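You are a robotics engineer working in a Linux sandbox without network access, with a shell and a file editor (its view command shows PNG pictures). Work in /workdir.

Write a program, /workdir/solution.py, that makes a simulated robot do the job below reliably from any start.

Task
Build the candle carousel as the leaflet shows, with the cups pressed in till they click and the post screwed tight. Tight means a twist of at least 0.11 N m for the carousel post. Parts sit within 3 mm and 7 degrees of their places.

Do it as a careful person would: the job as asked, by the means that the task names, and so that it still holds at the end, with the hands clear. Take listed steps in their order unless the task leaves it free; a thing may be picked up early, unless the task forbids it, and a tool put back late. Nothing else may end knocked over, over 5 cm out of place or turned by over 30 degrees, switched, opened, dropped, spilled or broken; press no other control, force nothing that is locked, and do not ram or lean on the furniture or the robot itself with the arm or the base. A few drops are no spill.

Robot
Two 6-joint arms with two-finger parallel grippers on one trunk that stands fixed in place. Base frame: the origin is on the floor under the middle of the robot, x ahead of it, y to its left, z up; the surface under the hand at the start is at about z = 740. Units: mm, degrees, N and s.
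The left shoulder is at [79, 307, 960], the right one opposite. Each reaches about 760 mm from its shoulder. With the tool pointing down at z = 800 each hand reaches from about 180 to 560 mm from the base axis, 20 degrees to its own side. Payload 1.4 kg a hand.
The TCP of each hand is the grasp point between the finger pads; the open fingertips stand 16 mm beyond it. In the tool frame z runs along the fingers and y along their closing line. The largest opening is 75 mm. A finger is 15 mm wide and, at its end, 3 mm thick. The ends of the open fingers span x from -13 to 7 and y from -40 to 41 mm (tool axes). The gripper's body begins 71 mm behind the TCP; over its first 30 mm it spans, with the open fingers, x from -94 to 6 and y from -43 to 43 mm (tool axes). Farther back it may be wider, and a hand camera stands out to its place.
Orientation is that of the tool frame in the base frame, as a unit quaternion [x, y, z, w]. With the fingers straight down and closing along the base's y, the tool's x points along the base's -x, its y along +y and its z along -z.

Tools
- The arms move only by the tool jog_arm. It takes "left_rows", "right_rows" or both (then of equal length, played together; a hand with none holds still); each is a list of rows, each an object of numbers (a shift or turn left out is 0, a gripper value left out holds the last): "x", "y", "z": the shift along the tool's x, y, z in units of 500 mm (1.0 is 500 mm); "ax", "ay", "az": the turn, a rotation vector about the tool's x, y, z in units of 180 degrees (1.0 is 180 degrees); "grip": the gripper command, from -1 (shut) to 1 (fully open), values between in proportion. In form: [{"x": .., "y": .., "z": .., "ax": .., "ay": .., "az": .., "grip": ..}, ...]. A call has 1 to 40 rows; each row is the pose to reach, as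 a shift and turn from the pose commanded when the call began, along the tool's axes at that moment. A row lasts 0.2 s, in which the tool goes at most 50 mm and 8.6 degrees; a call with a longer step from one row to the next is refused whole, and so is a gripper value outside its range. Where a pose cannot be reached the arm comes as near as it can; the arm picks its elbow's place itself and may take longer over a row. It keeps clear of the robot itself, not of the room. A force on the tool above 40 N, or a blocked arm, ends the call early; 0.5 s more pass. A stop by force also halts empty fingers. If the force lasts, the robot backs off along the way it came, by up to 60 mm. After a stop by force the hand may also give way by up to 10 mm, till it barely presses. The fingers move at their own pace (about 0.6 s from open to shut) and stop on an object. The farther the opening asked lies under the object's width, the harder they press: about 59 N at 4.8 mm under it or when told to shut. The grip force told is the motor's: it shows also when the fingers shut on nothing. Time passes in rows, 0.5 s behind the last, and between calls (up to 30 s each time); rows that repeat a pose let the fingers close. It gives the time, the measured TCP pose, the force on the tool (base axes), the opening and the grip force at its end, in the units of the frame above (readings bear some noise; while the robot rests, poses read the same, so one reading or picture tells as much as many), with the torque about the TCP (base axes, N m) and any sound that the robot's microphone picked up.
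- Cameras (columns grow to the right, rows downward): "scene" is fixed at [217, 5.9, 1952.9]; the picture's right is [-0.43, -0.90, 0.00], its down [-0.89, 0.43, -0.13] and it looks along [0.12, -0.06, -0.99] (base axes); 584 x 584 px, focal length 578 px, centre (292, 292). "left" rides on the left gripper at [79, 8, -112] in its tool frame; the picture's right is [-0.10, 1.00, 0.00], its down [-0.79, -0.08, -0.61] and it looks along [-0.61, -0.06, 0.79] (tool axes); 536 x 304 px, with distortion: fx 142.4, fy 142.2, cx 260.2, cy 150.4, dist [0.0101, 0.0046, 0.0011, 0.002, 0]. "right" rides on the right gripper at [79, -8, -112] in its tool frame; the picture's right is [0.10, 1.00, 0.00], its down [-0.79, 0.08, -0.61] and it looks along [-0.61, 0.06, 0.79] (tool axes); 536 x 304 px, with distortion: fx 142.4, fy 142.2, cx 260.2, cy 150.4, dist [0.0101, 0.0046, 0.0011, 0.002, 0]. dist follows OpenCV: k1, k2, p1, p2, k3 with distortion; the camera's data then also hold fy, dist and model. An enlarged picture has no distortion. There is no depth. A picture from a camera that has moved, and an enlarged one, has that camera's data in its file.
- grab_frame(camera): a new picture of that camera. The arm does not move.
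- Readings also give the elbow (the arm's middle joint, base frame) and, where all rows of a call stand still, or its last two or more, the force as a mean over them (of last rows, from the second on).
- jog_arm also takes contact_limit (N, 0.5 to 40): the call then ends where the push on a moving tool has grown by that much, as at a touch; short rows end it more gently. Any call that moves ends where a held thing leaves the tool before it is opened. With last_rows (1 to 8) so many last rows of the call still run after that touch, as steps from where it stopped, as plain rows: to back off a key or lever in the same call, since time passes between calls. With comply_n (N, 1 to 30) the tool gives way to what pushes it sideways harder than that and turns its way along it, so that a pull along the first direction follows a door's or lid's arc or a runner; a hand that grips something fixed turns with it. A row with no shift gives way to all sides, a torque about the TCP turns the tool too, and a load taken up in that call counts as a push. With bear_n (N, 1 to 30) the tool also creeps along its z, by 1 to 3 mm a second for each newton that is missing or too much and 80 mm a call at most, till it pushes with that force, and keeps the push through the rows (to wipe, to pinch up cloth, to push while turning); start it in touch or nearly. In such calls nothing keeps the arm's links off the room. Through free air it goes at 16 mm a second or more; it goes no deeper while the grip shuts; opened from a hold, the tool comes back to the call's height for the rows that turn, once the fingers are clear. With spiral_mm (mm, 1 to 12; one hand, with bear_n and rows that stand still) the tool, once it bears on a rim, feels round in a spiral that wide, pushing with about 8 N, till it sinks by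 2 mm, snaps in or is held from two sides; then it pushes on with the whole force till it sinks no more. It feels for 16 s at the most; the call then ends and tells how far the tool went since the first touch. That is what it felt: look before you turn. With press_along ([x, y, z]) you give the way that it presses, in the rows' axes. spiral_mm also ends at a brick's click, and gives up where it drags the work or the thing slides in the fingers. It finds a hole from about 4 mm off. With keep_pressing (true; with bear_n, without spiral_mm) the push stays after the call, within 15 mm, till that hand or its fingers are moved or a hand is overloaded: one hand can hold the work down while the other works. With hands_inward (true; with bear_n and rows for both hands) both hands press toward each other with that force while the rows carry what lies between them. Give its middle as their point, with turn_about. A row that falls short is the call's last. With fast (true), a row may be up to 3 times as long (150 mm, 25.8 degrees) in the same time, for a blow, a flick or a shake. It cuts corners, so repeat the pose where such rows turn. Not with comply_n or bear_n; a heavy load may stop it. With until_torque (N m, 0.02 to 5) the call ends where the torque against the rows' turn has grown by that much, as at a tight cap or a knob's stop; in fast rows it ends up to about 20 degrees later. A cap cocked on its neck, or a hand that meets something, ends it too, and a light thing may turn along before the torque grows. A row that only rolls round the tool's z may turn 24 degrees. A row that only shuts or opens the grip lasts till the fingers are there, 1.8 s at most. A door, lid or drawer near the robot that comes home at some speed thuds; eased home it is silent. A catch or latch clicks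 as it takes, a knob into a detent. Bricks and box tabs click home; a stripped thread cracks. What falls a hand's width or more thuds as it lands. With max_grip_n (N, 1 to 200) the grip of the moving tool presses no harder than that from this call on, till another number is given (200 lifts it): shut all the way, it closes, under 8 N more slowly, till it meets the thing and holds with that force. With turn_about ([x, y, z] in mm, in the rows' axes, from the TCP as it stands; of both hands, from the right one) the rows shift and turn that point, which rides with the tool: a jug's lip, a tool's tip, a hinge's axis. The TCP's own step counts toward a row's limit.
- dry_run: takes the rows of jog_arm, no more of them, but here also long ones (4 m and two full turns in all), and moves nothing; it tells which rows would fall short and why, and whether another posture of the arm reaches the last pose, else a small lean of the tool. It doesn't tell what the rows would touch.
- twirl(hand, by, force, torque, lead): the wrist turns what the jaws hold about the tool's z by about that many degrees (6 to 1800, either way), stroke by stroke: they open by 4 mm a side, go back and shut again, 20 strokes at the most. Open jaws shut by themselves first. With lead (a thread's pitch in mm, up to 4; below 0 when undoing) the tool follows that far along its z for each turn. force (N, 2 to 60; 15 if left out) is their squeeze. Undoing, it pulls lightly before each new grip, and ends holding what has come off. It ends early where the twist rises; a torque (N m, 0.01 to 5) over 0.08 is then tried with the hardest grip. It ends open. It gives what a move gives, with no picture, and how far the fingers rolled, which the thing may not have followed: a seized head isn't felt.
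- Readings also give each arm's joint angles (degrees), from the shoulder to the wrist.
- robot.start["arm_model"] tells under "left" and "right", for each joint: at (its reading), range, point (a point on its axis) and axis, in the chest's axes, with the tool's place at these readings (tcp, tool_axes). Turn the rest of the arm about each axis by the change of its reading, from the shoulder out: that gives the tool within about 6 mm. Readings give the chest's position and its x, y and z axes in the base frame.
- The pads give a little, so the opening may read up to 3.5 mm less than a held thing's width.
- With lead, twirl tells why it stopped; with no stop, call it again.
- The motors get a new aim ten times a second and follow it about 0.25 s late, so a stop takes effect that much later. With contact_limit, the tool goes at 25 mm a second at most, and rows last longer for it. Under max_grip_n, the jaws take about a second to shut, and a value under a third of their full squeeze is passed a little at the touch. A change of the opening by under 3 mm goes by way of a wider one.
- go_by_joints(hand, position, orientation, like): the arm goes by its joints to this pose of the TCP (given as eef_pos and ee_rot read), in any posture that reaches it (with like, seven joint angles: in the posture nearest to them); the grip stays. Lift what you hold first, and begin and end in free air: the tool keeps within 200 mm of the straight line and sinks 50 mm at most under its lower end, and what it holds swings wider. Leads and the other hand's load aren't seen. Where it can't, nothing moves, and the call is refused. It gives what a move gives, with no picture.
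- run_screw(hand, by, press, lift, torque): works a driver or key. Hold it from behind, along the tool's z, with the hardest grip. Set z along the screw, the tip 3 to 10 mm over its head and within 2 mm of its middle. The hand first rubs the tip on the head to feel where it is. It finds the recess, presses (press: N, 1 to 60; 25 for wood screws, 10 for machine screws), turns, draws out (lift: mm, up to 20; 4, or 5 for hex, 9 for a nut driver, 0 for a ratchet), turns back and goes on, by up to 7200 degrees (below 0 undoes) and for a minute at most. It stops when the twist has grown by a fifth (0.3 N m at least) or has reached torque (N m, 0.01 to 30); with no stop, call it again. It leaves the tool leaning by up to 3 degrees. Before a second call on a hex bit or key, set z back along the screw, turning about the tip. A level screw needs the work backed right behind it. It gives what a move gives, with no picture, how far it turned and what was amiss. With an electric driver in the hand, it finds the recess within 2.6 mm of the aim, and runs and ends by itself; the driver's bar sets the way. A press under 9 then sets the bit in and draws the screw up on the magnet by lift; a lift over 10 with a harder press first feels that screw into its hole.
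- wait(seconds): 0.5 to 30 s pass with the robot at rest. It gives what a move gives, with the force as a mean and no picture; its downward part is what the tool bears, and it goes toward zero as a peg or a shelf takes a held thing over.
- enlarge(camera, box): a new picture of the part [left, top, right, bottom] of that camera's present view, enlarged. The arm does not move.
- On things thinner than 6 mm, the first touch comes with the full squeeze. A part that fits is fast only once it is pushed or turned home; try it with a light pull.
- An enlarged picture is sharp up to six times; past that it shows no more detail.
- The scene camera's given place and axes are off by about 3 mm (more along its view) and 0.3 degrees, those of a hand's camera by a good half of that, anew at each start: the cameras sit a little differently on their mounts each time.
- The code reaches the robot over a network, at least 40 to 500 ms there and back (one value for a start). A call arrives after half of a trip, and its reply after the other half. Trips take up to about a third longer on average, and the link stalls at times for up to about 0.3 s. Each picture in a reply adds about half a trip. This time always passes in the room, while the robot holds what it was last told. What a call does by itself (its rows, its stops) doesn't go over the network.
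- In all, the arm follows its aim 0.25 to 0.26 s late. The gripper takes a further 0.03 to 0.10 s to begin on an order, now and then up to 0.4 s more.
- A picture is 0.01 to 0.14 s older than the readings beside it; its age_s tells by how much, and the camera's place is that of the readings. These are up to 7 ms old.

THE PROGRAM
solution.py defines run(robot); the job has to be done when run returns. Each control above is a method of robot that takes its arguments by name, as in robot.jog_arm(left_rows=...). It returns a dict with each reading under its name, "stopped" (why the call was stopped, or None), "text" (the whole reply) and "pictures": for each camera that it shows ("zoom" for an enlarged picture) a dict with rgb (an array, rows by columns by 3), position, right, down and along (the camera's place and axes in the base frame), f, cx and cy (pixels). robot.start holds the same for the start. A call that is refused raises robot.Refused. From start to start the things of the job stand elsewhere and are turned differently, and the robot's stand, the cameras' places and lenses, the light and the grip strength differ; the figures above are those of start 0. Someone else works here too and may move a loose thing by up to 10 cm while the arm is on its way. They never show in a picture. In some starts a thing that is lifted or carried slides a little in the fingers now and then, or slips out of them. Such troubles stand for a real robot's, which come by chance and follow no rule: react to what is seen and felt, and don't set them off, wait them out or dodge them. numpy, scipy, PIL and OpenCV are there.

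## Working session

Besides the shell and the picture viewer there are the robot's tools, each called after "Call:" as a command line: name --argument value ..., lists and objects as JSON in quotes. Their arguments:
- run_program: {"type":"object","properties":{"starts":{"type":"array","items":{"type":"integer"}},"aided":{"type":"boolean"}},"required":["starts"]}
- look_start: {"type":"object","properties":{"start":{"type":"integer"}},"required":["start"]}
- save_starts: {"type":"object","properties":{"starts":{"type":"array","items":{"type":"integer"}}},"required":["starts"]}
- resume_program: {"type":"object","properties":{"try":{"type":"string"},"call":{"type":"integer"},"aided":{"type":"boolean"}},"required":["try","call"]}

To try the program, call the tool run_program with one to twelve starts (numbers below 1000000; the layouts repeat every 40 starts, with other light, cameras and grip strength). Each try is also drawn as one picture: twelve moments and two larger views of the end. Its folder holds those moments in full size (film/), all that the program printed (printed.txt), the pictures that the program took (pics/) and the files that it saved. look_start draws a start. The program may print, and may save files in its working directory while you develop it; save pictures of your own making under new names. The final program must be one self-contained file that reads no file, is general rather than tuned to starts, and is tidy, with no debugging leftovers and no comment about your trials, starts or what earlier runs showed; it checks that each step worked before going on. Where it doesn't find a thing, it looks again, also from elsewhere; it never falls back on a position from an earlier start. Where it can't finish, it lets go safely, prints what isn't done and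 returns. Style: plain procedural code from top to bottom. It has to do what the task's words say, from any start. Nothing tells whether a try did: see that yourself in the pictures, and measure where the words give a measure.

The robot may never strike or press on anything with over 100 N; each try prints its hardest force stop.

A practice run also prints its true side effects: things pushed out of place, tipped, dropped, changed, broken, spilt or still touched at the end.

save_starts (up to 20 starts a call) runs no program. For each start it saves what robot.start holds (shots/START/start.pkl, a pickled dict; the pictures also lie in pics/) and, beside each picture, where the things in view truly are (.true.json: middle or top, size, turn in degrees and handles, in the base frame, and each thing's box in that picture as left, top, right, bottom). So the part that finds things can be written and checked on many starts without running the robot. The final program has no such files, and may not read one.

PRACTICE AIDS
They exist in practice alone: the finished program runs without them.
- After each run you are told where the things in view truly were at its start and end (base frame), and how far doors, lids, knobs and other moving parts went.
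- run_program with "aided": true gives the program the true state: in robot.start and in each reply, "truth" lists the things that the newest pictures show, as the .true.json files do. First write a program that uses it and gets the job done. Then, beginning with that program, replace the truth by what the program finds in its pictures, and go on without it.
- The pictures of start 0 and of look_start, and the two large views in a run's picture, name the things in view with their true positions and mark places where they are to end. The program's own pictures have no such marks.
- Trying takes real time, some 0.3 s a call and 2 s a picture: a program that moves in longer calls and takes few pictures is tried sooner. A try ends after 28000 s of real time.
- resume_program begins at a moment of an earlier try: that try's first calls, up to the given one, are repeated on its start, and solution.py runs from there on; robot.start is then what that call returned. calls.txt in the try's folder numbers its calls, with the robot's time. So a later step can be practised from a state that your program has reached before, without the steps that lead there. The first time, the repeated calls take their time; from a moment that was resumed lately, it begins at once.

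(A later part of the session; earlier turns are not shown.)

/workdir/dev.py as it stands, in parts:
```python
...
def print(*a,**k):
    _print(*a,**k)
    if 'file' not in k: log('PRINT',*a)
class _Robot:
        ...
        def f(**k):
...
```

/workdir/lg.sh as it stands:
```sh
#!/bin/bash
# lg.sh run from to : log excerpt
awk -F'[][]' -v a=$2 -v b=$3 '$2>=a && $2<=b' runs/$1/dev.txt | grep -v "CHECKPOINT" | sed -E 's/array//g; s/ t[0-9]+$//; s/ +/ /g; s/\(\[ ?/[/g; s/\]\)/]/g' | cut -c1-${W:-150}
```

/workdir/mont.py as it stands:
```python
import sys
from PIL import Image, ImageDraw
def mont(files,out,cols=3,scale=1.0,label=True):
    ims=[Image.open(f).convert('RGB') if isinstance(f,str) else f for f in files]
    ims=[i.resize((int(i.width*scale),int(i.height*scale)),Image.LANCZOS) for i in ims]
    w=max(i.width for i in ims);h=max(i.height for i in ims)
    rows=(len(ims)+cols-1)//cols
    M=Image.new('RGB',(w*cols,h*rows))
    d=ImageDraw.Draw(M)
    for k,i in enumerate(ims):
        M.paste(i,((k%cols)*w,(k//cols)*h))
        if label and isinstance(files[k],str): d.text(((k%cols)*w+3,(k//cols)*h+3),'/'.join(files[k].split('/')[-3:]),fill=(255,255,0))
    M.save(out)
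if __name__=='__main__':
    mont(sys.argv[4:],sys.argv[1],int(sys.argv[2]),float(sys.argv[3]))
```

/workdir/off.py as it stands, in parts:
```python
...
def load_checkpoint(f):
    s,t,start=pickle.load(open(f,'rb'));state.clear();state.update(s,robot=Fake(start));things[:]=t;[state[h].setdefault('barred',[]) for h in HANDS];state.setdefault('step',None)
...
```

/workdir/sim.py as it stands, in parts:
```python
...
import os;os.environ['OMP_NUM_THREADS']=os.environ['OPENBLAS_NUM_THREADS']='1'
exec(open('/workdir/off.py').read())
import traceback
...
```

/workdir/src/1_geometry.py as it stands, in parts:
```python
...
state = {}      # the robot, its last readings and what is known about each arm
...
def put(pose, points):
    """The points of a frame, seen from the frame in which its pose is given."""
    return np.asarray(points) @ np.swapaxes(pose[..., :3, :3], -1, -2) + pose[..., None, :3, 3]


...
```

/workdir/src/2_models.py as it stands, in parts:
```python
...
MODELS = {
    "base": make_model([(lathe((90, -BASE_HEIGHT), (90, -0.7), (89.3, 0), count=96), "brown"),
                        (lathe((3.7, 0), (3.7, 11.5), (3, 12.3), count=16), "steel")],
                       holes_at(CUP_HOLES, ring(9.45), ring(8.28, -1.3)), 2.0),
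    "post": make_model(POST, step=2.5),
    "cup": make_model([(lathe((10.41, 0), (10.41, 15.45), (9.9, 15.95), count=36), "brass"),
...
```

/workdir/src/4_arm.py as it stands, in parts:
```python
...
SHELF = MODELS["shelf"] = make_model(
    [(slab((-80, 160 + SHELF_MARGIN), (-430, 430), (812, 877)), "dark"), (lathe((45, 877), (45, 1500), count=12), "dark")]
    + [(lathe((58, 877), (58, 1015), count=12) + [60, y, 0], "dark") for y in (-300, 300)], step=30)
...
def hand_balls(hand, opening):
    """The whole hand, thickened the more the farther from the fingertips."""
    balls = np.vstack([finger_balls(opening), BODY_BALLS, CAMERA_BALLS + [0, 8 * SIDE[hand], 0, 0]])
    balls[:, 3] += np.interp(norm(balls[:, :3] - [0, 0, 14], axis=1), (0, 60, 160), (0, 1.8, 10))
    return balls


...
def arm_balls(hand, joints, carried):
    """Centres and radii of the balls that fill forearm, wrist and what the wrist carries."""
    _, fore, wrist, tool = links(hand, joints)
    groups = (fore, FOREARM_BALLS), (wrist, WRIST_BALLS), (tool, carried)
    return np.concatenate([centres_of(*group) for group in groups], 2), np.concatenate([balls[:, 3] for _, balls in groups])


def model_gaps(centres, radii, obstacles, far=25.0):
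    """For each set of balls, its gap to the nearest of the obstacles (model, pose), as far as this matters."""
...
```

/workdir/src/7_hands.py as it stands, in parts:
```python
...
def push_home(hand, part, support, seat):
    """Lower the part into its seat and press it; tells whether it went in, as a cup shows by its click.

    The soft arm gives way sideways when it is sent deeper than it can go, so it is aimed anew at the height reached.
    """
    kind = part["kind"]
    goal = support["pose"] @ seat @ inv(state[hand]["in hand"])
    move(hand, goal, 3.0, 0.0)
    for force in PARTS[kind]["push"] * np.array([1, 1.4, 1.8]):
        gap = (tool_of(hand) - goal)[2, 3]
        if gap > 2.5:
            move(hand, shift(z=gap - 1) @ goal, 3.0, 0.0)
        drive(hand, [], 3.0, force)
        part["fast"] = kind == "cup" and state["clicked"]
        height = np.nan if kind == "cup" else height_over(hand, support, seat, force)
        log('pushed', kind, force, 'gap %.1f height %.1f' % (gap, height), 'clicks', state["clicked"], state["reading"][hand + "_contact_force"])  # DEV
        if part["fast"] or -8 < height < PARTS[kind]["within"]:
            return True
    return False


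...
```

```bash
cd /workdir && cat src/4_arm.py; cat src/2_models.py
```

```text
# ---------------------------------------------------------------- moving an arm

FRICTION = np.array([0.13, 0.25, 0.2, 0.2, 0.17, 0.2])      # how far each joint stays behind its command
STIFFNESS = np.array([80.0, 80, 80, 11, 10, 10])            # N m per radian
ARM_FLEX = 0.2                                              # mm per N that the readings do not show
FULL_OPENING = 75.0


def call(control, **arguments):
    state["reading"] = getattr(state["robot"], control)(**arguments)
    state["clicked"] |= any(sound in state["reading"]["text"].partition("heard:")[2] for sound in ("snap", "click"))
    return state["reading"]


def joints_of(hand):
    return np.delete(state["reading"][hand + "_joint angles"], 2) + state[hand]["offsets"]


def tool_of(hand):
    return tool_at(hand, joints_of(hand))


def opening_of(hand):
    return state["reading"][hand + "_grip_width"]


def row_of(pose):
    step = as_step(pose)
    return dict(zip(("x", "y", "z", "ax", "ay", "az"), map(float, np.r_[step[:3] / 500, step[3:] / 180])))


def subdivide(hand, path, millimetres, degrees):
    """Cut a path of joint angles into steps in which the tool goes no farther than this."""
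    fine = [np.asarray(path[0])]
    for start, end in zip(path, path[1:]):
        tools = tool_at(hand, np.linspace(start, end, 9))
        steps = inv(tools[:-1]) @ tools[1:]
        angles = Rotation.from_matrix(steps[:, :3, :3]).magnitude()
        count = 8 * max(norm(steps[:, :3, 3], axis=1).max() / millimetres, np.degrees(angles.max()) / degrees)
        fine += list(np.linspace(start, end, int(count) + 2)[1:])
    return np.array(fine)


def give(hand, joints, force):
    """How far the soft joints must be sent beyond a posture, to press straight down with the fingertips."""
    nudged = tool_at(hand, joints[..., None, :] + np.vstack([np.zeros(6), np.eye(6) * 0.01]))
    heights = put(nudged, [(0, 0, 10)])[..., 0, 2] / 1000
    return np.degrees(force * (heights[..., :1] - heights[..., 1:]) / np.radians(0.01) / STIFFNESS)


def aim_of(hand):
    """The posture that the next move starts from: in free air the measured one, in touch the one last aimed at."""
    return joints_of(hand) if state[hand]["force"] is None else state[hand]["aim"]


def follow(hand, path, pace=35.0, force=None, **options):
    """Drive through these joint angles, making up for the joints' friction; in touch, press down with a force."""
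    arm = state[hand]
    path = subdivide(hand, [aim_of(hand), *path], pace, min(6.5, pace))
    pushes = give(hand, path, force or 0.0)
    ramp = int(np.ceil(abs((force or 0.0) - (arm["force"] or 0.0)) / 2))
    pushes = np.vstack([np.linspace(arm["push"], pushes[0], ramp + 1), pushes[1:]])
    path = np.vstack([np.tile(path[0], (ramp, 1)), path])
    for first in range(0, len(path) - 1, 36):
        origin = inv(tool_at(hand, path[first] - arm["offsets"] + arm["slack"] + arm["push"]))
        rows = []
        for k in range(first + 1, min(first + 37, len(path))):
            slack = np.clip(arm["slack"] + 3 * (path[k] - path[k - 1]), -FRICTION, FRICTION)
            rows.append(row_of(origin @ tool_at(hand, path[k] - arm["offsets"] + slack + pushes[k])))
            arm.update(aim=path[k], slack=slack, push=pushes[k], force=force)
        if call("jog_arm", **{hand + "_rows": rows + rows[-1:]}, **options)["stopped"]:
            arm.update(slack=np.zeros(6), push=np.zeros(6), force=None)
            return state["reading"]["stopped"]
    return None


def line_to(hand, goal):
    """The joint angles along a straight move of the tool."""
    start = tool_at(hand, aim_of(hand))
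    step = as_step(inv(start) @ goal)
    count = int(max(norm(step[:3]) / 8, norm(step[3:]) / 4)) + 1
    return joints_for(hand, np.array([start @ from_step(step * (k + 1) / count) for k in range(count)]))


def reachable(hand, joints):
    if not np.all(joint_room(hand, joints) > 0):
        raise Trouble(f"the work is out of the {hand} arm's reach")
    return joints


def drive(hand, path, pace, force=None):
    stopped = follow(hand, path, pace, force)
    if stopped:
        raise Trouble(f"the {hand} arm was stopped: {stopped}")


def move(hand, goal, pace=12.0, force=None):
    drive(hand, reachable(hand, line_to(hand, goal)), pace, force)


def settle(hand, goal, within, blocked=6.0):
    """Move straight, then correct by the readings; if the hand stays far behind, something is in its way."""
    for _ in range(3):
        move(hand, goal)
        miss = norm((tool_of(hand) - goal)[:3, 3] * [1, 1, 0.6])
        if miss > blocked:
            state[hand]["force"] = 0.0
            relax(hand)
            raise Trouble(f"something is in the way of the {hand} hand")
        if miss < within:
            return


def relax(hand):
    """Take the push off the hand, leaving it where it has got to."""
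    if state[hand]["force"] is not None:
        follow(hand, [joints_of(hand)], 12.0)


def set_fingers(hand, opening, squeeze=200):
    grip = float(np.clip(2 * opening / FULL_OPENING - 1, -1, 1))
    call("jog_arm", **{hand + "_rows": [dict(grip=grip)]}, max_grip_n=squeeze)
    return opening_of(hand)


# ---------------------------------------------------------------- keeping clear

SHELF_MARGIN = 12.0     # how far the arm's own control keeps from the front of the shelf that carries the arms
SHELF = MODELS["shelf"] = make_model(
    [(slab((-80, 160 + SHELF_MARGIN), (-430, 430), (812, 877)), "dark"), (lathe((45, 877), (45, 1500), count=12), "dark")]
    + [(lathe((58, 877), (58, 1015), count=12) + [60, y, 0], "dark") for y in (-300, 300)], step=30)
FOREARM_BALLS = np.array([(0, 0, 0, 48)] + [(x, 0, ELBOW_OFFSET, 42) for x in (20, 70, 120, 170, 210)], float)
WRIST_BALLS = np.array([(0, -22, 0, 44), (0, 22, 0, 44), (25, 0, 55, 46), (WRIST, 0, 55, 40), (WRIST, 0, 0, 40)]
                       + [(WRIST + x, y, 80, 22) for x, y, _ in ring(19, count=6)], float)
BODY_BALLS = np.array([(x, y, -80, 16) for x in (-72, -44, -16) for y in (-33, -11, 11, 33)]
                      + [(x, y, z, 7.5) for x in (-88, -1) for y in np.linspace(-39, 39, 8) for z in (-64, -78)]
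                      + [(-78, y, -100, 16) for y in (-10, 10)] + [(-44, 0, z, 33) for z in (-110, -138)], float)
CAMERA_BALLS = np.array([(x, 0, -122, 6) for x in range(-5, 70, 12)] + [(86, 0, -122, 11)], float)


def finger_balls(opening):
    """Balls (x, y, z, radius) that fill the fingers, in the tool frame."""
    balls = []
    for z in (14.8, 12.5, 10, 7, 4, 0, -4, -9, -15, -22, -30, -40, -50, -60):
        back = np.interp(z, (-57, -45, -12, 14, 16), (-90, -64, -30, -8, -6))
        inner, outer = np.interp(z, (-60, -12, 14), (2.3, 0.7, 0.25)), np.interp(z, (-60, -12, 15), (27, 7.4, 2.7))
        radius = (outer - inner) / 2
        for x in np.linspace(back + radius, 6.3 - radius, 2 + int((6.3 - back - 2 * radius) / max(4, 1.7 * radius))):
            balls += [(x, side * (opening / 2 + inner + radius), z, radius) for side in (-1, 1)]
    return np.array(balls)


def hand_balls(hand, opening):
    """The whole hand, thickened the more the farther from the fingertips."""
    balls = np.vstack([finger_balls(opening), BODY_BALLS, CAMERA_BALLS + [0, 8 * SIDE[hand], 0, 0]])
    balls[:, 3] += np.interp(norm(balls[:, :3] - [0, 0, 14], axis=1), (0, 60, 160), (0, 1.8, 10))
    return balls


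def part_balls(kind, in_hand):
    points = MODELS[kind]["point"]
    points = put(in_hand, points[np.unique(np.round(points / 5), axis=0, return_index=True)[1]])
    return np.c_[points, np.ones(len(points))]


def centres_of(frames, balls):
    """Where the balls' centres lie with each of the frames; the array runs over frames, axes and balls."""
    return (frames[..., :3, :].reshape(-1, 4) @ np.c_[balls[:, :3], np.ones(len(balls))].T).reshape(-1, 3, len(balls))


def arm_balls(hand, joints, carried):
    """Centres and radii of the balls that fill forearm, wrist and what the wrist carries."""
    _, fore, wrist, tool = links(hand, joints)
    groups = (fore, FOREARM_BALLS), (wrist, WRIST_BALLS), (tool, carried)
    return np.concatenate([centres_of(*group) for group in groups], 2), np.concatenate([balls[:, 3] for _, balls in groups])


def model_gaps(centres, radii, obstacles, far=25.0):
    """For each set of balls, its gap to the nearest of the obstacles (model, pose), as far as this matters."""
    gaps = np.full(len(centres), float(far))
    lows, highs = centres - (radii + far), centres + (radii + far)
    set_low, set_high, ball_low, ball_high = lows.min(2), highs.max(2), lows.min(0).T, highs.max(0).T
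    for model, pose in obstacles:
        for (corners, _), planes in zip(model["solids"], model["planes"]):
            corners = put(pose, corners)
            low, high = corners.min(0), corners.max(0)
            balls = np.flatnonzero(np.all((ball_high > low) & (ball_low < high), 1))
            if len(balls):
                sets = np.flatnonzero(np.all((set_high > low) & (set_low < high), 1))
                near = abs(centres[sets][:, :, balls] - (low + high)[:, None] / 2) - (high - low)[:, None] / 2
                row, ball = np.nonzero(near.max(1) < radii[balls] + far)
                row, ball, planes = sets[row], balls[ball], planes @ inv(pose)
                np.minimum.at(gaps, row, np.max(planes[:, :3] @ centres[row, :, ball].T + planes[:, 3:], 0) - radii[ball])
    return gaps


def placed(some_things):
    return [(MODELS[thing["kind"]], thing["pose"]) for thing in some_things]


def other_hand(hand):
    return HANDS[1 - HANDS.index(hand)]


def parked(hand):
    return joints_for(hand, shift(300, 390 * SIDE[hand], 1060) @ pointing(20 * SIDE[hand], 20))


def gaps_at(hand, joints, carried, around, other_joints=None, far=25.0):
    """For each posture, the arm's gap to things, wall and robot, and its height over the table."""
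    centres, radii = arm_balls(hand, joints, carried)
    heights = np.min(centres[:, Z] - radii, 1) - state["floor"]
    shelf = model_gaps(centres, radii, [(SHELF, np.eye(4))], far)
    gaps = np.min([model_gaps(centres, radii, placed(around), far), np.maximum(shelf, shelf / 5),
                   state["wall"] - np.max(centres[:, Y] + radii, 1)], 0)
    centres, radii = centres[:, :, radii > 14], radii[radii > 14]
    other = other_hand(hand)
    other_joints = parked(other) if other_joints is None else other_joints
    other_centres, other_radii = arm_balls(other, other_joints, hand_balls(other, FULL_OPENING))
    low, high = (centres - radii).min(2), (centres + radii).max(2)
    for centre, radius in zip(other_centres[0].T[other_radii > 14], other_radii[other_radii > 14] + 30):
        sets = np.flatnonzero(np.maximum(low - centre, centre - high).max(1) < radius + far)
        gaps[sets] = np.minimum(gaps[sets], np.min(norm(centres[sets] - centre[:, None], axis=1) - radii, 1) - radius)
    upper = links(hand, joints)[0]
    own = centres[:, :, len(FOREARM_BALLS):] - upper[:, :3, 3:]
    own -= upper[:, :3, 2:3] * np.clip(np.sum(own * upper[:, :3, 2:3], 1, keepdims=True), 0, UPPER_ARM)
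    gaps = np.minimum(gaps, np.min(norm(own, axis=1) - radii[len(FOREARM_BALLS):], 1) - 45)
    return np.c_[gaps, heights]


def carried_by(hand):
    arm = state[hand]
    load = [part_balls(rider["kind"], arm["in hand"] @ inv(arm["load"]["pose"]) @ rider["pose"])
            for rider in (with_riders(arm["load"]) if arm["load"] else [])]
    return np.vstack([hand_balls(hand, opening_of(hand))] + load)


def joint_room(hand, joints):
    """How many degrees a posture is from the nearest joint limit or the stretched elbow."""
    told = joints - state[hand]["offsets"]
    room = np.minimum(told - JOINT_LOW, JOINT_HIGH - told).min(-1)
    return np.nan_to_num(np.minimum(room, 0.55 * (told[..., 2] - 27)), nan=-1.0)


def route(hand, goal):
    """A path of joint angles through free air to the goal posture; where none has wide gaps, narrower ones will do."""
    start, carried, around = joints_of(hand), carried_by(hand), apart_from(state[hand]["load"])
    ends, other_joints = np.array([start, goal]), joints_of(other_hand(hand))
    end_tools, end_gaps = tool_at(hand, ends), gaps_at(hand, ends, carried, around, other_joints)

    def clear(joints, caution=1.0):
        """Close to an end that is tight itself, less is asked for."""
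        away = np.maximum(norm(tool_at(hand, joints)[:, None, :3, 3] - end_tools[:, :3, 3], axis=2) - 12, 0)
        wanted = np.min(end_gaps - 1.5 / caution + caution * away[..., None] * [0.12, 0.4], 1)
        wanted = np.minimum(wanted, caution * np.array([16, 60]))
        return np.all(gaps_at(hand, joints, carried, around, other_joints, 17) >= wanted, 1)

    if clear(subdivide(hand, ends, 8, 3)).all():
        return [goal]
    sideways = shift(*np.vstack([np.zeros(3), ring(50, count=6)]).T)[:, None, None]
    rises = sideways @ shift(z=np.array([10.0, 30, 60, 110, 170, 240]))[:, None] @ end_tools
    backs = end_tools @ shift(z=-np.array([30.0, 70, 130]))[:, None]
    nodes = np.vstack([joints_for(hand, rises[0]).reshape(-1, 6), joints_for(hand, backs).reshape(-1, 6)])
    for count, scatter, caution in ((40, 10, 1), (120, 18, 1), (150, 14, 0.6), (300, 25, 0.35)):
        between = start + dice.uniform(-0.1, 1.1, (count, 1)) * (goal - start)
        nodes = np.vstack([nodes, between + dice.normal([0, -scatter, -scatter / 2, 0, 0, 0], scatter, (count, 6))])
        nodes = np.vstack([nodes, joints_for(hand, rises[1:]).reshape(-1, 6)]) if count == 120 else nodes
        points = nodes[joint_room(hand, nodes) > 2]
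        points = np.vstack([ends, points[clear(points, caution)] if len(points) else points])
        lengths = norm((points[:, None] - points) * [1, 1, 0.8, 0.5, 0.5, 0.4], axis=2) + 5
        lengths += lengths ** 2 / (200 * caution ** 2) * (count > 40)
        checked = set()
        while len(checked) < 2 * count:
            before = dijkstra(lengths, indices=0, return_predecessors=True)[1]
            if before[1] < 0:
                break
            chain = [1]
            while chain[0] != 0:
                chain.insert(0, before[chain[0]])
            for edge in zip(chain, chain[1:]):
                if edge not in checked:
                    checked.add(edge)
                    if not clear(subdivide(hand, points[list(edge)], 8, 3), caution).all():
                        lengths[edge] = lengths[edge[::-1]] = np.inf
                        break
            else:
                log('route', count, len(chain)) if count > 40 else 0  # DEV
                return list(points[chain[1:]])
    raise Trouble(f"no free way for the {hand} arm")


def travel(hand, goal):
    """Take the arm through free air to the goal posture."""
    drive(hand, route(hand, reachable(hand, goal)), 35.0 if state[hand]["load"] is None else 25.0)


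def park(hand):
    if norm(joints_of(hand) - parked(hand)) > 12:
        travel(hand, parked(hand))


# ---------------------------------------------------------------- shapes of the things

def ring(radius, z=0.0, count=24):
    angle = np.arange(count) * 2 * np.pi / count
    return np.c_[radius * np.cos(angle), radius * np.sin(angle), np.full(count, z)]


def lathe(*profile, count=24):
    return np.vstack([ring(radius, z, count) for radius, z in profile])


def oblong(half_x, half_y, z=0.0):
    return np.array([[half_x, half_y, z], [-half_x, half_y, z], [-half_x, -half_y, z], [half_x, -half_y, z]], float)


def slab(xs, ys, zs):
    return np.column_stack(grid(xs, ys, zs)).astype(float)


def make_model(solids, holes=(), step=1.2, telling=0.25):
    """A shape of convex solids (corners, colour) and holes in the first one, with points sampled along all edges.

    A hole is its outline on top and, if it is chamfered, the outline below the chamfer.
    Telling is the share of the shape's outline that must be in view to be sure of its pose.
    """
    edges, planes = [], []
    for number, (corners, _) in enumerate(solids):
        hull = ConvexHull(corners)
        planes.append(np.unique(hull.equations.round(5), axis=0))
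        for face, (vertices, neighbours) in enumerate(zip(hull.simplices, hull.neighbors)):
            for k, other in enumerate(neighbours):
                first, second = hull.equations[[face, other], :3]
                if other > face and first @ second < 0.99999:
                    edges.append(np.r_[corners[np.delete(vertices, k)].ravel(), first, second, number])
    for hole in holes:
        for outline in hole:
            for start, end, top in zip(outline, np.roll(outline, -1, 0), hole[0]):
                facing = np.array([0, 0, 1.0]) if np.all(start == top) else np.cross(top - start, end - start)
                edges.append(np.r_[start, end, np.tile(facing / norm(facing), 2), -1])
    edges = np.array(edges)
    length = norm(edges[:, 3:6] - edges[:, :3], axis=1)
    count = np.maximum(1, np.round(length / step)).astype(int)
    where = np.concatenate([(np.arange(n) + 0.5) / n for n in count])[:, None]
    each = np.repeat(edges, count, 0)
    span = each[:, 3:6] - each[:, :3]
    corners = np.vstack([solid[0] for solid in solids])
    middle = (corners.min(0) + corners.max(0)) / 2
    return dict(solids=solids, holes=holes, planes=planes, corners=corners, middle=middle, telling=telling,
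                radius=norm(corners - middle, axis=1).max(), point=each[:, :3] + where * span,
                along=span / norm(span, axis=1, keepdims=True), first=each[:, 6:9], second=each[:, 9:12],
                solid=each[:, 12].astype(int), length=np.repeat(length / count, count))


def vane_solids():
    """Block, peg and pitched blade; the origin is under the block, x runs along the blade."""
    block = np.vstack([oblong(7.35, 5.35, z) for z in (0, 18)]
                      + [oblong(a, b, z) for z in (0.65, 17.35) for a, b in ((8, 5.35), (7.35, 6))])
    peg = np.vstack([oblong(6, 3.5), oblong(6, 3.5, -10.5), oblong(4.8, 2.3, -12)])
    arc = np.radians([0, 22, 44, 66, 88, 105])
    half = np.vstack([[8, 5.2], np.c_[60 + 12 * np.cos(arc), 6.4 + 12 * np.sin(arc)]])
    blade = [(x, side * y, z) for x, y in half for side in (-1, 1) for z in (-1.2, 1.2)]
    return [(block, "wood"), (peg, "wood"), (put(BLADE, blade), "white")]


def finger_solids(opening):
    """The two fingers in the tool frame, each as a tip and a root."""
    tip = slab((-6, 4.7), (0.25, 2.5), [16]), slab((-8, 6.3), (0.25, 3), [14])
    middle = slab((-29, 6.3), (0.7, 7.4), [-12])
    root = slab((-75, 6.2), (2.3, 26), [-55])
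    return [(np.vstack(part) * [1, side, 1] + [0, side * opening / 2, 0], "dark")
            for part in ((*tip, middle), (middle, root)) for side in (-1, 1)]


def holes_at(seats, *outlines):
    return [[put(seat, outline) for outline in outlines] for seat in seats]


def moved(solids, pose):
    return [(put(pose, corners), colour) for corners, colour in solids]


BLADE = shift(z=11) @ turn(X, 35)
BASE_HEIGHT = 20.0
CUP_HOLES = turn(Z, 90.0 * np.arange(4)) @ shift(62.2)
SOCKETS = turn(Z, 60.0 * np.arange(6)) @ shift(32)
DROOP = shift(0.7, 0, 0.3) @ turn(Y, 5)      # how a vane hangs in its socket
RACKED_CANDLES = shift(40.0 * np.arange(4) - 90, 0, 8)
RACKED_POST = shift(85, 0, 8)
RACK_END = 149.6                             # half the length of the vanes' rack
RACK_SLOTS = 50.0 * np.arange(6) - 125

CANDLE = [(lathe((6.25, 0), (6.25, 65), (1.5, 74)), "red")]
POST = [(lathe((10, 14.5), (10, 159), (8, 161)), "wood"), (lathe((12.3, 0), (13, 0.7), (13, 12.5), (11, 14.5)), "brass"),
        (lathe((3, 161), (3, 193), (2, 194), count=12), "steel")]
CANDLE_RACK = [(slab((-114.6, 114.6), (-29.8, 29.8), (0, 27.6)), "wood")]
RACK_HOLES = holes_at(RACKED_CANDLES, ring(8.1, 19.6)) + holes_at([RACKED_POST], ring(14.8, 19.6))
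MODELS = {
    "base": make_model([(lathe((90, -BASE_HEIGHT), (90, -0.7), (89.3, 0), count=96), "brown"),
                        (lathe((3.7, 0), (3.7, 11.5), (3, 12.3), count=16), "steel")],
                       holes_at(CUP_HOLES, ring(9.45), ring(8.28, -1.3)), 2.0),
    "post": make_model(POST, step=2.5),
    "cup": make_model([(lathe((10.41, 0), (10.41, 15.45), (9.9, 15.95), count=36), "brass"),
                       (lathe((17.9, 0), (17.9, -0.8), (10.3, -6), count=48), "brass"),
                       (lathe((7.9, -6), (7.9, -11), (7, -12)), "brass")], [[ring(8.23, 15.95), ring(6.77, 14.1)]]),
    "candle": make_model(CANDLE),
    "hub": make_model([(lathe((44, -17), (44, 0), count=48), "brown"), (lathe((11, 0), (11, 24), (8, 27)), "brown")],
                      holes_at(SOCKETS, oblong(7.45, 4.95), oblong(6.2, 3.65, -1.3))),
    "vane": make_model(vane_solids()),
    "candle rack": make_model(CANDLE_RACK, RACK_HOLES, 3),
    "full rack": make_model(CANDLE_RACK + moved(POST, RACKED_POST)
                            + [solid for seat in RACKED_CANDLES for solid in moved(CANDLE, seat)], RACK_HOLES, 3, 0.85),
    "vane rack": make_model([(slab((-RACK_END, RACK_END), (-19.8, 19.8), (0, 25.6)), "wood")],
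                            holes_at(shift(RACK_SLOTS, 0, 25.6), oblong(4.2, 6.6)), 3),
    "carousel": make_model([(lathe((90, -BASE_HEIGHT), (82, 85)), "brown"), (lathe((106, 164), (106, 208)), "white")],
                           step=30),
    "leaflet": make_model([(np.vstack([slab((0, 300), (-215, 215), [0]), slab((150, 160), (-215, 215), [265])]),
                            "white")], step=8),
}


def add_thing(kind, pose, on=None):
    """A thing is done when it sits in its seat, and fast when it is screwed or clicked in."""
    things.append(dict(kind=kind, pose=pose, on=on, seat=None, done=False, fast=False, unsure=False,
                       moves=0, failures=0, views=[]))
    return things[-1]


def all_of(kind):
    return [thing for thing in things if thing["kind"] == kind]


def with_riders(thing):
    """A thing and all that it carries."""
    return [thing] + [rider for other in things if other["on"] is thing for rider in with_riders(other)]


def relocate(thing, pose):
    change = pose @ inv(thing["pose"])
    for rider in with_riders(thing):
        rider["pose"] = change @ rider["pose"]


def root_of(thing):
    return root_of(thing["on"]) if thing["on"] else thing


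def middle_of(thing):
    return put(thing["pose"], [MODELS[thing["kind"]]["middle"]])[0]


def others(*left_out):
    return [thing for thing in things if not any(thing is one for one in left_out)]


def apart_from(thing):
    return others(*with_riders(thing)) if thing else things
```

```bash
cd /workdir && W=190 ./lg.sh 042_start24 596 650 | grep -v "TEXT jog_arm head" | cut -c1-230 | head -90
```

```text
[596] see cup q 0.83 at [518.2 34.7 752.5] [42.4 44.5 -4.4] d [-1.6 0.7 0.7] rot 1.2
[599] see cup q 0.81 at [518.6 35.2 752.7] [42.5 44.5 -4.4] d [0.4 0.5 0.2] rot 0.1
[603] load cup q 0.79 first 0.79 change [1. 0.1 0.2 0.4 0.4 0.4] w 19.5
[603] seat costs [20. 21. 21.]
[605] load cup q 0.79 first 0.79 change [ 0. 0. -0. -0. 0. -0.1] w 19.5
[606] see base q 0.92 at [291.9 -33. 759.8] [48.4 0.1 0.2] d [-0. 2.6 -2.1] rot 0.6
[608] see base q 0.93 at [292. -33. 759.6] [48.3 0.1 0.2] d [ 0.1 -0. -0.2] rot 0.1
[610] see base q 0.92 at [290.6 -33.6 759.4] [48.1 0. 0.2] d [-1.4 -0.6 -0.2] rot 0.3
[612] see base q 0.94 at [290.3 -33.7 759.4] [48.1 0.1 0.2] d [-0.3 -0.1 0.1] rot 0.0
[614] load cup q 0.79 first 0.79 change [ 0. -0. 0. -0.1 0. -0.1] w 19.5
[615] see base q 0.92 at [291.9 -33.6 758.6] [48.1 0. 0.1] d [ 1.5 0.2 -0.9] rot 0.1
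[617] see base q 0.92 at [291.1 -34.1 757.9] [47.9 0. 0.1] d [-0.8 -0.5 -0.7] rot 0.3
[619] see base q 0.94 at [289.6 -33.5 757. ] [47.8 0. 0.2] d [-1.5 0.6 -0.9] rot 0.1
[621] see base q 0.93 at [286.6 -32.1 752.5] [48. 0.1 0.5] d [-3.1 1.4 -4.5] rot 0.4
[622] STOP jog_arm stopped in row 2 (left hand): the force on the tool passed its limit at 44 N (the readings are from after the stop); the commanded pose is now the measured one
[622] TROUBLE the left arm was stopped: stopped in row 2 (left hand): the force on the tool passed its limit at 44 N (the readings are from after the stop); the commanded pose is now the mea
[623] TEXT wait head pan, tilt: [4.9, 63.0] | stops so far: 1, the hardest at 44 N
[624] seat costs [23. 25. 23.]
[626] load cup q 0.79 first 0.79 change [-0. 0. 0. -0.1 0. -0.1] w 19.5
[627] see base q 0.94 at [290. -34.5 760.3] [48. 0.2 0.2] d [ 3.4 -2.5 7.8] rot 0.4
[629] see base q 0.92 at [289.9 -34.7 760.5] [48. 0.1 0.2] d [-0.1 -0.2 0.2] rot 0.0
[631] load cup q 0.78 first 0.78 change [ 0. -0. -0. -0. 0. -0.] w 19.5
[632] see base q 0.92 at [290.6 -35.2 759.3] [48. 0.1 0. ] d [ 0.7 -0.5 -1.1] rot 0.1
[634] see base q 0.91 at [290.6 -35.5 758.6] [48. 0.1 0. ] d [ 0. -0.3 -0.7] rot 0.0
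[636] see base q 0.93 at [290.6 -35.2 758. ] [47.9 0.1 0.1] d [-0. 0.3 -0.6] rot 0.1
[638] see base q 0.91 at [289.9 -35.1 756.9] [47.9 0. 0.1] d [-0.7 0.1 -1.1] rot 0.1
[640] STOP jog_arm stopped in row 3 (left hand): the force on the tool passed its limit at 40 N (the readings are from after the stop); the commanded pose is now the measured one
[640] TROUBLE the left arm was stopped: stopped in row 3 (left hand): the force on the tool passed its limit at 40 N (the readings are from after the stop); the commanded pose is now the mea
[641] TEXT wait head pan, tilt: [4.9, 63.0] | stops so far: 2, the hardest at 44 N
[642] seat costs [24. 21. 25.]
[644] load cup q 0.79 first 0.79 change [-0. 0. -0. -0. 0. -0.1] w 19.5
[645] see base q 0.96 at [291.2 -35. 758.5] [47.5 0.2 -0.1] d [1.3 0. 1.6] rot 0.5
[647] see base q 0.93 at [293.1 -34.2 758.8] [47.9 0.2 -0.1] d [1.8 0.8 0.4] rot 0.3
[649] load cup q 0.79 first 0.79 change [-0. -0. 0. -0. 0. -0.] w 19.5
[650] see base q 0.98 at [292.5 -34.3 758.7] [47.8 0.2 -0.1] d [-0.5 -0.1 -0.1] rot 0.1
```

```bash
cd /workdir && cat lg.sh; cat off.py | head -70; ls runs/042_start24 | head -30; ls runs/042_start24/ov | awk -F_ '$1>=600 && $1<=645' | head -40
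```

```text
#!/bin/bash
# lg.sh run from to : log excerpt
awk -F'[][]' -v a=$2 -v b=$3 '$2>=a && $2<=b' runs/$1/dev.txt | grep -v "CHECKPOINT" | sed -E 's/array//g; s/ t[0-9]+$//; s/ +/ /g; s/\(\[ ?/[/g; s/\]\)/]/g' | cut -c1-${W:-150}
"""offline harness: loads the sources without run()"""
import glob,pickle,json,time,os,sys
for _f in sorted(glob.glob('/workdir/src/[0-9]*.py')): exec(compile(open(_f).read(),_f,'exec'))
np.set_printoptions(precision=2,suppress=True,linewidth=170)
class Fake:
    def __init__(s,start): s.start=start
def set_joints(hand,q):
    q=q-state[hand]['offsets'];state['reading']=dict(state['reading']);state['reading'][hand+'_joint angles']=np.insert(q,2,0);state['reading'][hand+'_eef_pos']=tool_at(hand,q)[:3,3]
def fake_start(n):
    set_up(Fake(pickle.load(open(f'/workdir/shots/{n}/start.pkl','rb'))))
    for h in HANDS: set_joints(h,joints_for(h, shift(300, 390 * SIDE[h], 1060) @ pointing(20 * SIDE[h], 20)))
def load_checkpoint(f):
    s,t,start=pickle.load(open(f,'rb'));state.clear();state.update(s,robot=Fake(start));things[:]=t;[state[h].setdefault('barred',[]) for h in HANDS];state.setdefault('step',None)
def load_pic(run,i,set_things=True):
    p=pickle.load(open(f'{run}/ov/{i:04d}.pkl','rb'));L=sorted(glob.glob(f'{run}/ov/*.pkl'));k=L.index(f'{run}/ov/{i:04d}.pkl')-len(L);rgb=cv2.imread(sorted(glob.glob(f'{run}/pics/*_zoom.png'),key=lambda f:int(os.path.basename(f).split('_')[0]))[k])[...,::-1].copy()
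    state['table tone',p['cam']]=p['tone'];p['rgb']=rgb;p['hidden']=cv2.imdecode(p['hidden'],0);p['shares']=colour_shares(p['cam'],rgb)
    p['lab']=cv2.GaussianBlur(cv2.cvtColor(rgb.astype(np.float32)/255,cv2.COLOR_RGB2Lab),(0,0),0.8)
    p.setdefault('screens',p.get('fingers',[])+[ConvexHull(SHELF['solids'][0][0]-[12,0,0]).equations])
    if set_things: things.clear();[add_thing(*t) for t in p['things']]
    return p
from PIL import Image
from mont import mont
def draw(picture,items,k=1,around=()):
    im=cv2.resize(picture['rgb'],None,fx=k,fy=k,interpolation=cv2.INTER_CUBIC)
    for model,pose in items:
        index,outline,_=visible_edges(model,pose,picture,around)
        for (u,v),o in zip(project(picture,put(pose,model['point'][index]))*k,outline): im[int(v),int(u)]=(0,255,0) if o else (255,0,255)
    return Image.fromarray(im)
def euler(T): return Rotation.from_matrix(T[:3,:3]).as_euler('ZYX',degrees=True)
def log(*a): print(*a)
calls.txt
cp1008.pkl
cp1034.pkl
cp1075.pkl
cp1095.pkl
cp1128.pkl
cp1166.pkl
cp118.pkl
cp1198.pkl
cp1218.pkl
cp1234.pkl
cp1285.pkl
cp1305.pkl
cp1323.pkl
cp1357.pkl
cp1388.pkl
cp174.pkl
cp192.pkl
cp203.pkl
cp205.pkl
cp216.pkl
cp265.pkl
cp272.pkl
cp275.pkl
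cp296.pkl
cp308.pkl
cp319.pkl
cp323.pkl
cp348.pkl
cp388.pkl
0603_249_load.png
0605_250_load.png
0606_251_base.png
0608_252_base.png
0610_253_base.png
0612_254_base.png
0614_255_load.png
0615_256_base.png
0617_257_base.png
0619_258_base.png
0621_259_base.png
0626_260_load.png
0627_261_base.png
0629_262_base.png
0631_263_load.png
0632_264_base.png
0634_265_base.png
0636_266_base.png
0638_267_base.png
0644_268_load.png
0645_269_base.png
```

```bash
cd /workdir && python mont.py /tmp/m.png 2 0.8 runs/042_start24/ov/0612_254_base.png runs/042_start24/ov/0615_256_base.png runs/042_start24/ov/0621_259_base.png runs/042_start24/ov/0650*base.png; sed -n 610,624p runs/042_start24/calls.txt | cut -c1-300; cat dev.py | head -120
```

```text
610 1354.7 s enlarge
611 1356.4 s jog_arm
612 1356.5 s enlarge
613 1358.6 s jog_arm
614 1358.7 s enlarge
615 1359.8 s enlarge
616 1361.3 s jog_arm
617 1361.4 s enlarge
618 1363.0 s jog_arm
619 1363.1 s enlarge
620 1364.7 s jog_arm
621 1364.8 s enlarge
622 1366.0 s jog_arm
623 1368.5 s wait
624 1369.5 s jog_arm


# ======== development hooks (not part of the solution)
import pickle as _pk, time as _tm, traceback as _tb, os as _os
np.set_printoptions(precision=2,suppress=True,linewidth=170)
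_L=open('dev.txt','w');_D=dict(n=0,calls=0,truth={},rec=[],t0=_tm.time());_os.makedirs('ov',exist_ok=True)
def log(*a): print(f"[{_D['calls']}]",*a,file=_L,flush=True)
_print=print
def print(*a,**k):
    _print(*a,**k)
    if 'file' not in k: log('PRINT',*a)
class _Robot:
    def __init__(s,r): s.r=r;s.start=r.start;s.Refused=r.Refused;_D['truth0']=r.start.get('truth')
    def __getattr__(s,n):
        def f(**k):
            _D['calls']+=1;r=getattr(s.r,n)(**k)
            if r.get('truth'): _D['truth']=r['truth']
            if r.get('stopped'): log('STOP',n,r['stopped'])
            t=r['text']
            if n!='enlarge':
                ex=[l for l in t.split('\n') if not any(l.startswith(x) for x in('time','left_','right_','chest','left joints','right joints'))]
                if ex: log('TEXT',n,' | '.join(ex)[:400])
            return r
        return f
_develop=develop
def develop(camera,raw):
    p=_develop(camera,raw);p['rgb']=raw['rgb'];p['id']=_D['calls'];p['cam']=camera
    _pk.dump({k:v for k,v in p.items() if k not in('shares','lab','rgb','hidden')}|dict(hidden=cv2.imencode('.png',p['hidden'])[1],things=[(t['kind'],t['pose']) for t in things],tone=state['table tone',camera],truth=_D['truth']),open(f"ov/{p['id']:04d}.pkl",'wb'))
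    return p
def overlay(picture,items,name,around=()):
    im=picture['rgb'].copy()
    for model,pose in items:
        index,outline,_=visible_edges(model,pose,picture,around)
        for (u,v),o in zip(project(picture,put(pose,model['point'][index])),outline):
            im[int(v),int(u)]=(0,255,0) if o else (255,0,255)
    cv2.putText(im,name,(3,im.shape[0]-6),0,.5,(255,255,0));cv2.imwrite(f"ov/{name.split()[0]}.png",im[...,::-1])
_recognise=recognise
def recognise(kind,picture,place,*a,**k):
    pose,q=_recognise(kind,picture,place,*a,**k);_D['n']+=1
    log('recognise',kind,'pic',picture['id'],place.round(),'q %.2f'%q,'' if pose is None else (put(pose,[MODELS[kind]['middle']])[0].round(1),Rotation.from_matrix(pose[:3,:3]).as_euler('ZYX',degrees=True).round()),'t%.0f'%(_tm.time()-_D['t0']))
    if pose is not None: overlay(picture,[(MODELS[kind],pose)],f"{picture['id']:04d}_{_D['n']}_{kind.replace(' ','')} {q:.2f}")
    return pose,q
_solve=solve_offsets
def solve_offsets(base):
    _solve(base);log('offsets',state['left']['offsets'],state['left']['root'].round(1),state['right']['offsets'],state['right']['root'].round(1),base['pose'][:2,3],'%.1f'%yaw_of(base['pose']))
_calcam=calibrate_camera
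def calibrate_camera(hand):
    r=_calcam(hand);log('mount',hand,r,state[hand]['told mount'][:3,3],state[hand]['mount'][:3,3]);return r
_NAMES={'base':'carousel base','candle':'small red candle','hub':'rotor hub','vane':'rotor vane','cup':'candle cup','post':'carousel post'}
def dump_things(truth=None):
    for t in things:
        m=middle_of(t);o=''
        c=[x for x in (truth or _D['truth0'] or []) if x['name']==_NAMES.get(t['kind'],t['kind'])]
        if c: x=min(c,key=lambda x:norm(m-x['centre']));o=f"err {m-x['centre']} true yaw {x['yaw']} tilt {x['tilt']}"
        log('THING',t['kind'],m.round(1),Rotation.from_matrix(t['pose'][:3,:3]).as_euler('ZYX',degrees=True).round(),'done' if t['done'] else '',o)
def checkpoint(name): _pk.dump(({k:v for k,v in state.items() if k!='robot'},things,state['robot'].start),open(f"cp{_D['calls']}.pkl",'wb'));log('CHECKPOINT',name,'t %.0f'%state['reading']['time'],'real %.0f'%(_tm.time()-_D['t0']))
_survey=survey
def survey():
    r=_survey();dump_things();log('table',state['table'].ravel());checkpoint('survey');return r
_fit=fit
def _watch(f,*a,**k):
    global fit
    best=[]
    def g(m,gu,p,*x,**kk):
        r=_fit(m,gu,p,*x,**kk);best.append((r[1],r[0],p,m));return r
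    fit=g
    try: return f(*a,**k),best,None
    except Trouble as e: return None,best,e
    finally: fit=_fit
_find=find
def find(thing,picture,*a,**k):
    old=thing['pose'];pose,q=_find(thing,picture,*a,**k);_D['n']+=1;kind=thing['kind'].replace(' ','')
    log('see',kind,'q %.2f'%q,'at',pose[:3,3].round(1),Rotation.from_matrix(pose[:3,:3]).as_euler('ZYX',degrees=True).round(1),'d',(pose-old)[:3,3].round(1),'rot %.1f'%norm(as_step(inv(old)@pose)[3:]))
    overlay(picture,[(MODELS[thing['kind']],pose)],f"{picture['id']:04d}_{_D['n']}_{kind} {q:.2f}",others(thing));return pose,q
_sight_load=sight_load
def sight_load(hand):
    a=state[hand];old=a['in hand'];r,best,e=_watch(_sight_load,hand)
    if best:
        q,pose,p,m=max([best[0]]+[(b[0]-.03,*b[1:]) for b in best[1:]],key=lambda b:b[0]);_D['n']+=1
        log('load',a['load']['kind'],'q %.2f first %.2f'%(q,best[0][0]),'change',as_step(shift(z=-10)@a['in hand']@inv(old)@shift(z=10)).round(1),'w',opening_of(hand));overlay(p,[(m,pose)],f"{p['id']:04d}_{_D['n']}_load {q:.2f}")
    if e: raise e
    return r
_follow=follow
def follow(hand,path,*a,**k):
    q0=joints_of(hand);s0=state[hand]['slack'].copy();r=_follow(hand,path,*a,**k);path=[q0,*path]
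    _D['rec'].append((hand,q0,np.array(path[-1]),s0,state[hand]['slack'].copy(),joints_of(hand),_D['calls'],len(path)));_pk.dump(_D['rec'],open('moves.pkl','wb'))
    if _D.get('moves'): log('MOVE want',path[-1]-q0,'miss',joints_of(hand)-path[-1],'mm',(tool_of(hand)-tool_at(hand,path[-1]))[:3,3])
    return r
def resume(robot,f):
    s,t,start=_pk.load(open(f,'rb'));state.clear();state.update(s,robot=robot,reading=robot.start if 'left_eef_pos' in robot.start else s['reading']);things[:]=t;robot.start=start
    for h in HANDS: state[h].setdefault('push',np.zeros(6));state[h].setdefault('force',None)
    for t in things:
        for k,v in dict(failures=0,seat=None,unsure=False,moves=0,views=[],fast=t['done'] and t['kind'] in('post','cup')).items(): t.setdefault(k,v)
    for h in HANDS: state[h].setdefault('top',None);state[h].setdefault('barred',[])
    for k,v in {'step':None,'hub turns':0,'clicked':False,'carried for':[],'last trouble':'','part':things[0]}.items(): state.setdefault(k,v)
    things[0]['done']=True
    state.setdefault('table seen',np.array([[200.,state['table'][0,1]],[state['table'][1,0]-100,state['table'][1,1]]]))
    _D['calls']=int(f.split('cp')[-1][:-4])
def rd(hand,tag=''):
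    r=state['reading'];log('READ',tag,tool_of(hand)[:3,3],'F',r[hand+'_contact_force'],'T',r[hand+'_torque'],'w',r[hand+'_grip_width'],r[hand+'_grasp_force'])
_run=run
def run(robot):
    robot=_Robot(robot)
    try: globals().get('experiment',_run)(robot)
    except Exception: log(_tb.format_exc());_print(_tb.format_exc()[-600:])
    log('END real %.0f s cpu %.0f s'%(_tm.time()-_D['t0'],_tm.process_time()),'rss',__import__('resource').getrusage(0).ru_maxrss//1000)
```

View /tmp/m.png

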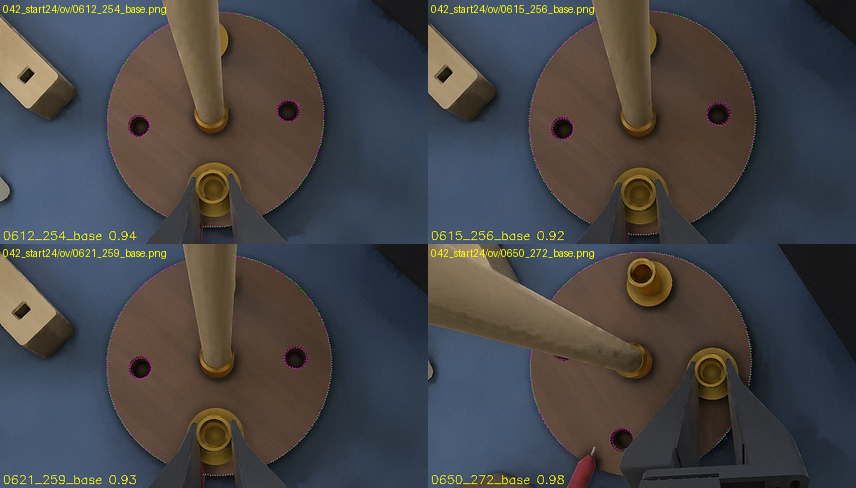

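```bash
cd /workdir && cat > /tmp/c24.py <<'E'
exec(open('/workdir/off.py').read())
import glob
cps=sorted(int(f.split('cp')[-1][:-4]) for f in glob.glob('runs/042_start24/cp*.pkl'))
print([c for c in cps if 500<c<700])
load_checkpoint('runs/042_start24/cp%d.pkl'%max(c for c in cps if c<=624))
for i in (612,615,617,619,621,638):
    p=pickle.load(open(f'runs/042_start24/ov/{i:04d}.pkl','rb'))
    q=p['joints']+state['left']['offsets']
    post=[t for t in p['things'] if t[0]=='post'][0][1]
    tool=p['tool']
    print(i,q.round(1),'tcp',tool[:3,3],'pin top in tool',put(inv(tool),put(post,[(0,0,194)]))[0], 'z axis',tool[:3,2])
    c,r=arm_balls('left',q[None],hand_balls('left',20))
    for name,obs in (('post',[(MODELS['post'],post)]),('shelf',[(SHELF,np.eye(4))])):
        g=[model_gaps(c[:,:,k:k+1],r[k:k+1],obs,60)[0] for k in range(len(r))]
        k=np.argmin(g);print('   ',name,'gap %.1f'%g[k],'ball',k,len(r),c[0,:,k],r[k],put(inv(tool),[c[0,:,k]])[0])
E
python /tmp/c24.py; grep -n "" runs/042_start24/dev.txt | grep -E "^\S+\[(61[0-9]|62[0-3])\]" | cut -c1-250 | head -30
```

```text
[563, 624, 642, 656, 688]
612 [25.4 49.5 88.3 55.4 52.7 68.9] tcp [337.91  16.77 815.5 ] pin top in tool [140.65   0.68 -63.07] z axis [-0.42 -0.47 -0.77]
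    post gap 45.1 ball 24 231 [320.47  14.61 807.25] 1.6198530376184779 [ 5.06 11.49 14.8 ]
    shelf gap 60.0 ball 0 231 [ 257.65  202.7  1129.54] 48.0 [ 133.53  184.17 -296.44]
615 [25.3 49.8 87.9 55.6 52.6 69.2] tcp [339.67  16.86 814.6 ] pin top in tool [142.47   3.2  -62.72] z axis [-0.42 -0.47 -0.77]
    post gap 46.3 ball 24 231 [322.22  14.59 806.42] 1.6198530376184779 [ 5.06 11.49 14.8 ]
    shelf gap 60.0 ball 0 231 [ 258.88  202.77 1128.26] 48.0 [ 132.32  185.48 -295.91]
617 [25.2 50.3 87.3 56.  51.8 69.7] tcp [340.75  15.46 815.17] pin top in tool [141.33   6.1  -60.43] z axis [-0.43 -0.48 -0.76]
    post gap 44.6 ball 24 231 [323.2   12.94 807.27] 1.6198530376184779 [ 5.06 11.49 14.8 ]
    shelf gap 60.0 ball 0 231 [ 260.41  202.53 1126.49] 48.0 [ 131.5   187.43 -293.16]
619 [25.2 51.  86.5 57.1 51.8 69.7] tcp [340.03  15.67 814.35] pin top in tool [142.14   8.11 -59.24] z axis [-0.44 -0.48 -0.76]
    post gap 45.1 ball 24 231 [322.35  13.19 806.73] 1.6198530376184779 [ 5.06 11.49 14.8 ]
    shelf gap 60.0 ball 0 231 [ 262.21  201.66 1124.06] 48.0 [ 129.35  190.09 -289.32]
621 [25.1 51.7 86.6 57.1 51.9 69.7] tcp [338.12  16.78 809.54] pin top in tool [144.89   9.04 -61.72] z axis [-0.45 -0.47 -0.76]
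    post gap 45.3 ball 24 231 [320.36  14.36 802.11] 1.6198530376184779 [ 5.06 11.49 14.8 ]
    shelf gap 60.0 ball 0 231 [ 264.06  200.84 1121.52] 48.0 [ 129.41  189.93 -289.61]
638 [27.2 61.1 68.1 73.  55.5 53.6] tcp [342.42  12.46 810.34] pin top in tool [144.28 -12.38 -63.27] z axis [-0.54 -0.36 -0.76]
    post gap 44.0 ball 23 231 [337.62  -4.6  802.41] 1.6198530376184779 [  5.06 -11.49  14.8 ]
    shelf gap 60.0 ball 0 231 [ 281.7   182.54 1085.55] 48.0 [ 145.69  173.06 -239.13]
757:[610] see base q 0.92 at [290.6 -33.6 759.4] [48.1  0.   0.2] d [-1.4 -0.6 -0.2] rot 0.3
758:[611] TEXT jog_arm head pan, tilt: [4.9, 63.0]
759:[612] see base q 0.94 at [290.3 -33.7 759.4] [48.1  0.1  0.2] d [-0.3 -0.1  0.1] rot 0.0
760:[613] TEXT jog_arm head pan, tilt: [4.9, 63.0]
761:[614] load cup q 0.79 first 0.79 change [ 0.  -0.   0.  -0.1  0.  -0.1] w 19.5
762:[615] see base q 0.92 at [291.9 -33.6 758.6] [48.1  0.   0.1] d [ 1.5  0.2 -0.9] rot 0.1
763:[616] TEXT jog_arm head pan, tilt: [4.9, 63.0]
764:[617] see base q 0.92 at [291.1 -34.1 757.9] [47.9  0.   0.1] d [-0.8 -0.5 -0.7] rot 0.3
765:[618] TEXT jog_arm head pan, tilt: [4.9, 63.0]
766:[619] see base q 0.94 at [289.6 -33.5 757. ] [47.8  0.   0.2] d [-1.5  0.6 -0.9] rot 0.1
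767:[620] TEXT jog_arm head pan, tilt: [4.9, 63.0]
768:[621] see base q 0.93 at [286.6 -32.1 752.5] [48.   0.1  0.5] d [-3.1  1.4 -4.5] rot 0.4
769:[622] STOP jog_arm stopped in row 2 (left hand): the force on the tool passed its limit at 44 N (the readings are from after the stop); the commanded pose is now the measured one
770:[622] TEXT jog_arm head pan, tilt: [4.9, 63.0] | stops so far: 1, the hardest at 44 N | stopped in row 2 (left hand): the force on the tool passed its limit at 44 N (the readings are from after the stop); the commanded pose is now the measured on
771:[622] TROUBLE the left arm was stopped: stopped in row 2 (left hand): the force on the tool passed its limit at 44 N (the readings are from after the stop); the commanded pose is now the measured one 
772:[623] TEXT wait head pan, tilt: [4.9, 63.0] | stops so far: 1, the hardest at 44 N
```

```bash
cd /workdir && grep -E "THING (candle|post)" runs/042_start24/dev.txt | cut -c1-150; python - <<'E'
import pickle,numpy as np
np.set_printoptions(precision=0,suppress=True)
for i in (621,):
    p=pickle.load(open(f'/workdir/runs/042_start24/ov/{i:04d}.pkl','rb'))
    for k,T in p['things']: print(k,T[:3,3],np.degrees(np.arctan2(T[1,0],T[0,0])).round())
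E
ls runs/042_start24/film; grep -n "" runs/042_start24/calls.txt | tail -1
```

```text
[63] THING candle rack [454.2 264.1 750.6] [69. -1.  0.]  
[63] THING post [484.9 342.1 842.9] [69. -1.  0.]  
[63] THING candle [421.7 179.7 780.6] [69. -1.  0.]  
[63] THING candle [436.2 217.  781.1] [69. -1.  0.]  
[63] THING candle [450.6 254.3 781.7] [69. -1.  0.]  
[63] THING candle [465.  291.6 782.2] [69. -1.  0.]  
base [290. -34. 757.] 48.0
leaflet [578.  84. 740.] -4.0
candle rack [454. 264. 737.] 69.0
vane rack [ 370. -306.  738.] 90.0
hub [ 192. -233.  757.] -13.0
cup [253. 363. 753.] 2.0
cup [193. 454. 753.] -1.0
vane [ 487. -268.  745.] -114.0
vane [ 474. -206.  745.] 72.0
vane [ 370. -230.  766.] -0.0
vane [ 502. -430.  748.] 165.0
vane [ 257. -398.  748.] 106.0
vane [ 242. -527.  747.] 40.0
candle [422. 180. 744.] 69.0
candle [436. 218. 744.] 69.0
candle [451. 255. 745.] 69.0
candle [465. 292. 745.] 69.0
post [290. -34. 757.] 48.0
cup [248. -80. 763.] -87.0
cup [333.  12. 793.] -131.0
00_0s.png
01_61s.png
02_150s.png
03_246s.png
04_389s.png
05_616s.png
06_972s.png
07_1204s.png
08_1483s.png
09_1831s.png
10_2252s.png
11_2712s.png
1417:1417 2712.1 s jog_arm
```

```bash
cd /workdir && python mont.py /tmp/m.png 2 1.0 runs/042_start24/film/07_1204s.png runs/042_start24/film/08_1483s.png
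```

```text
(no output)
```

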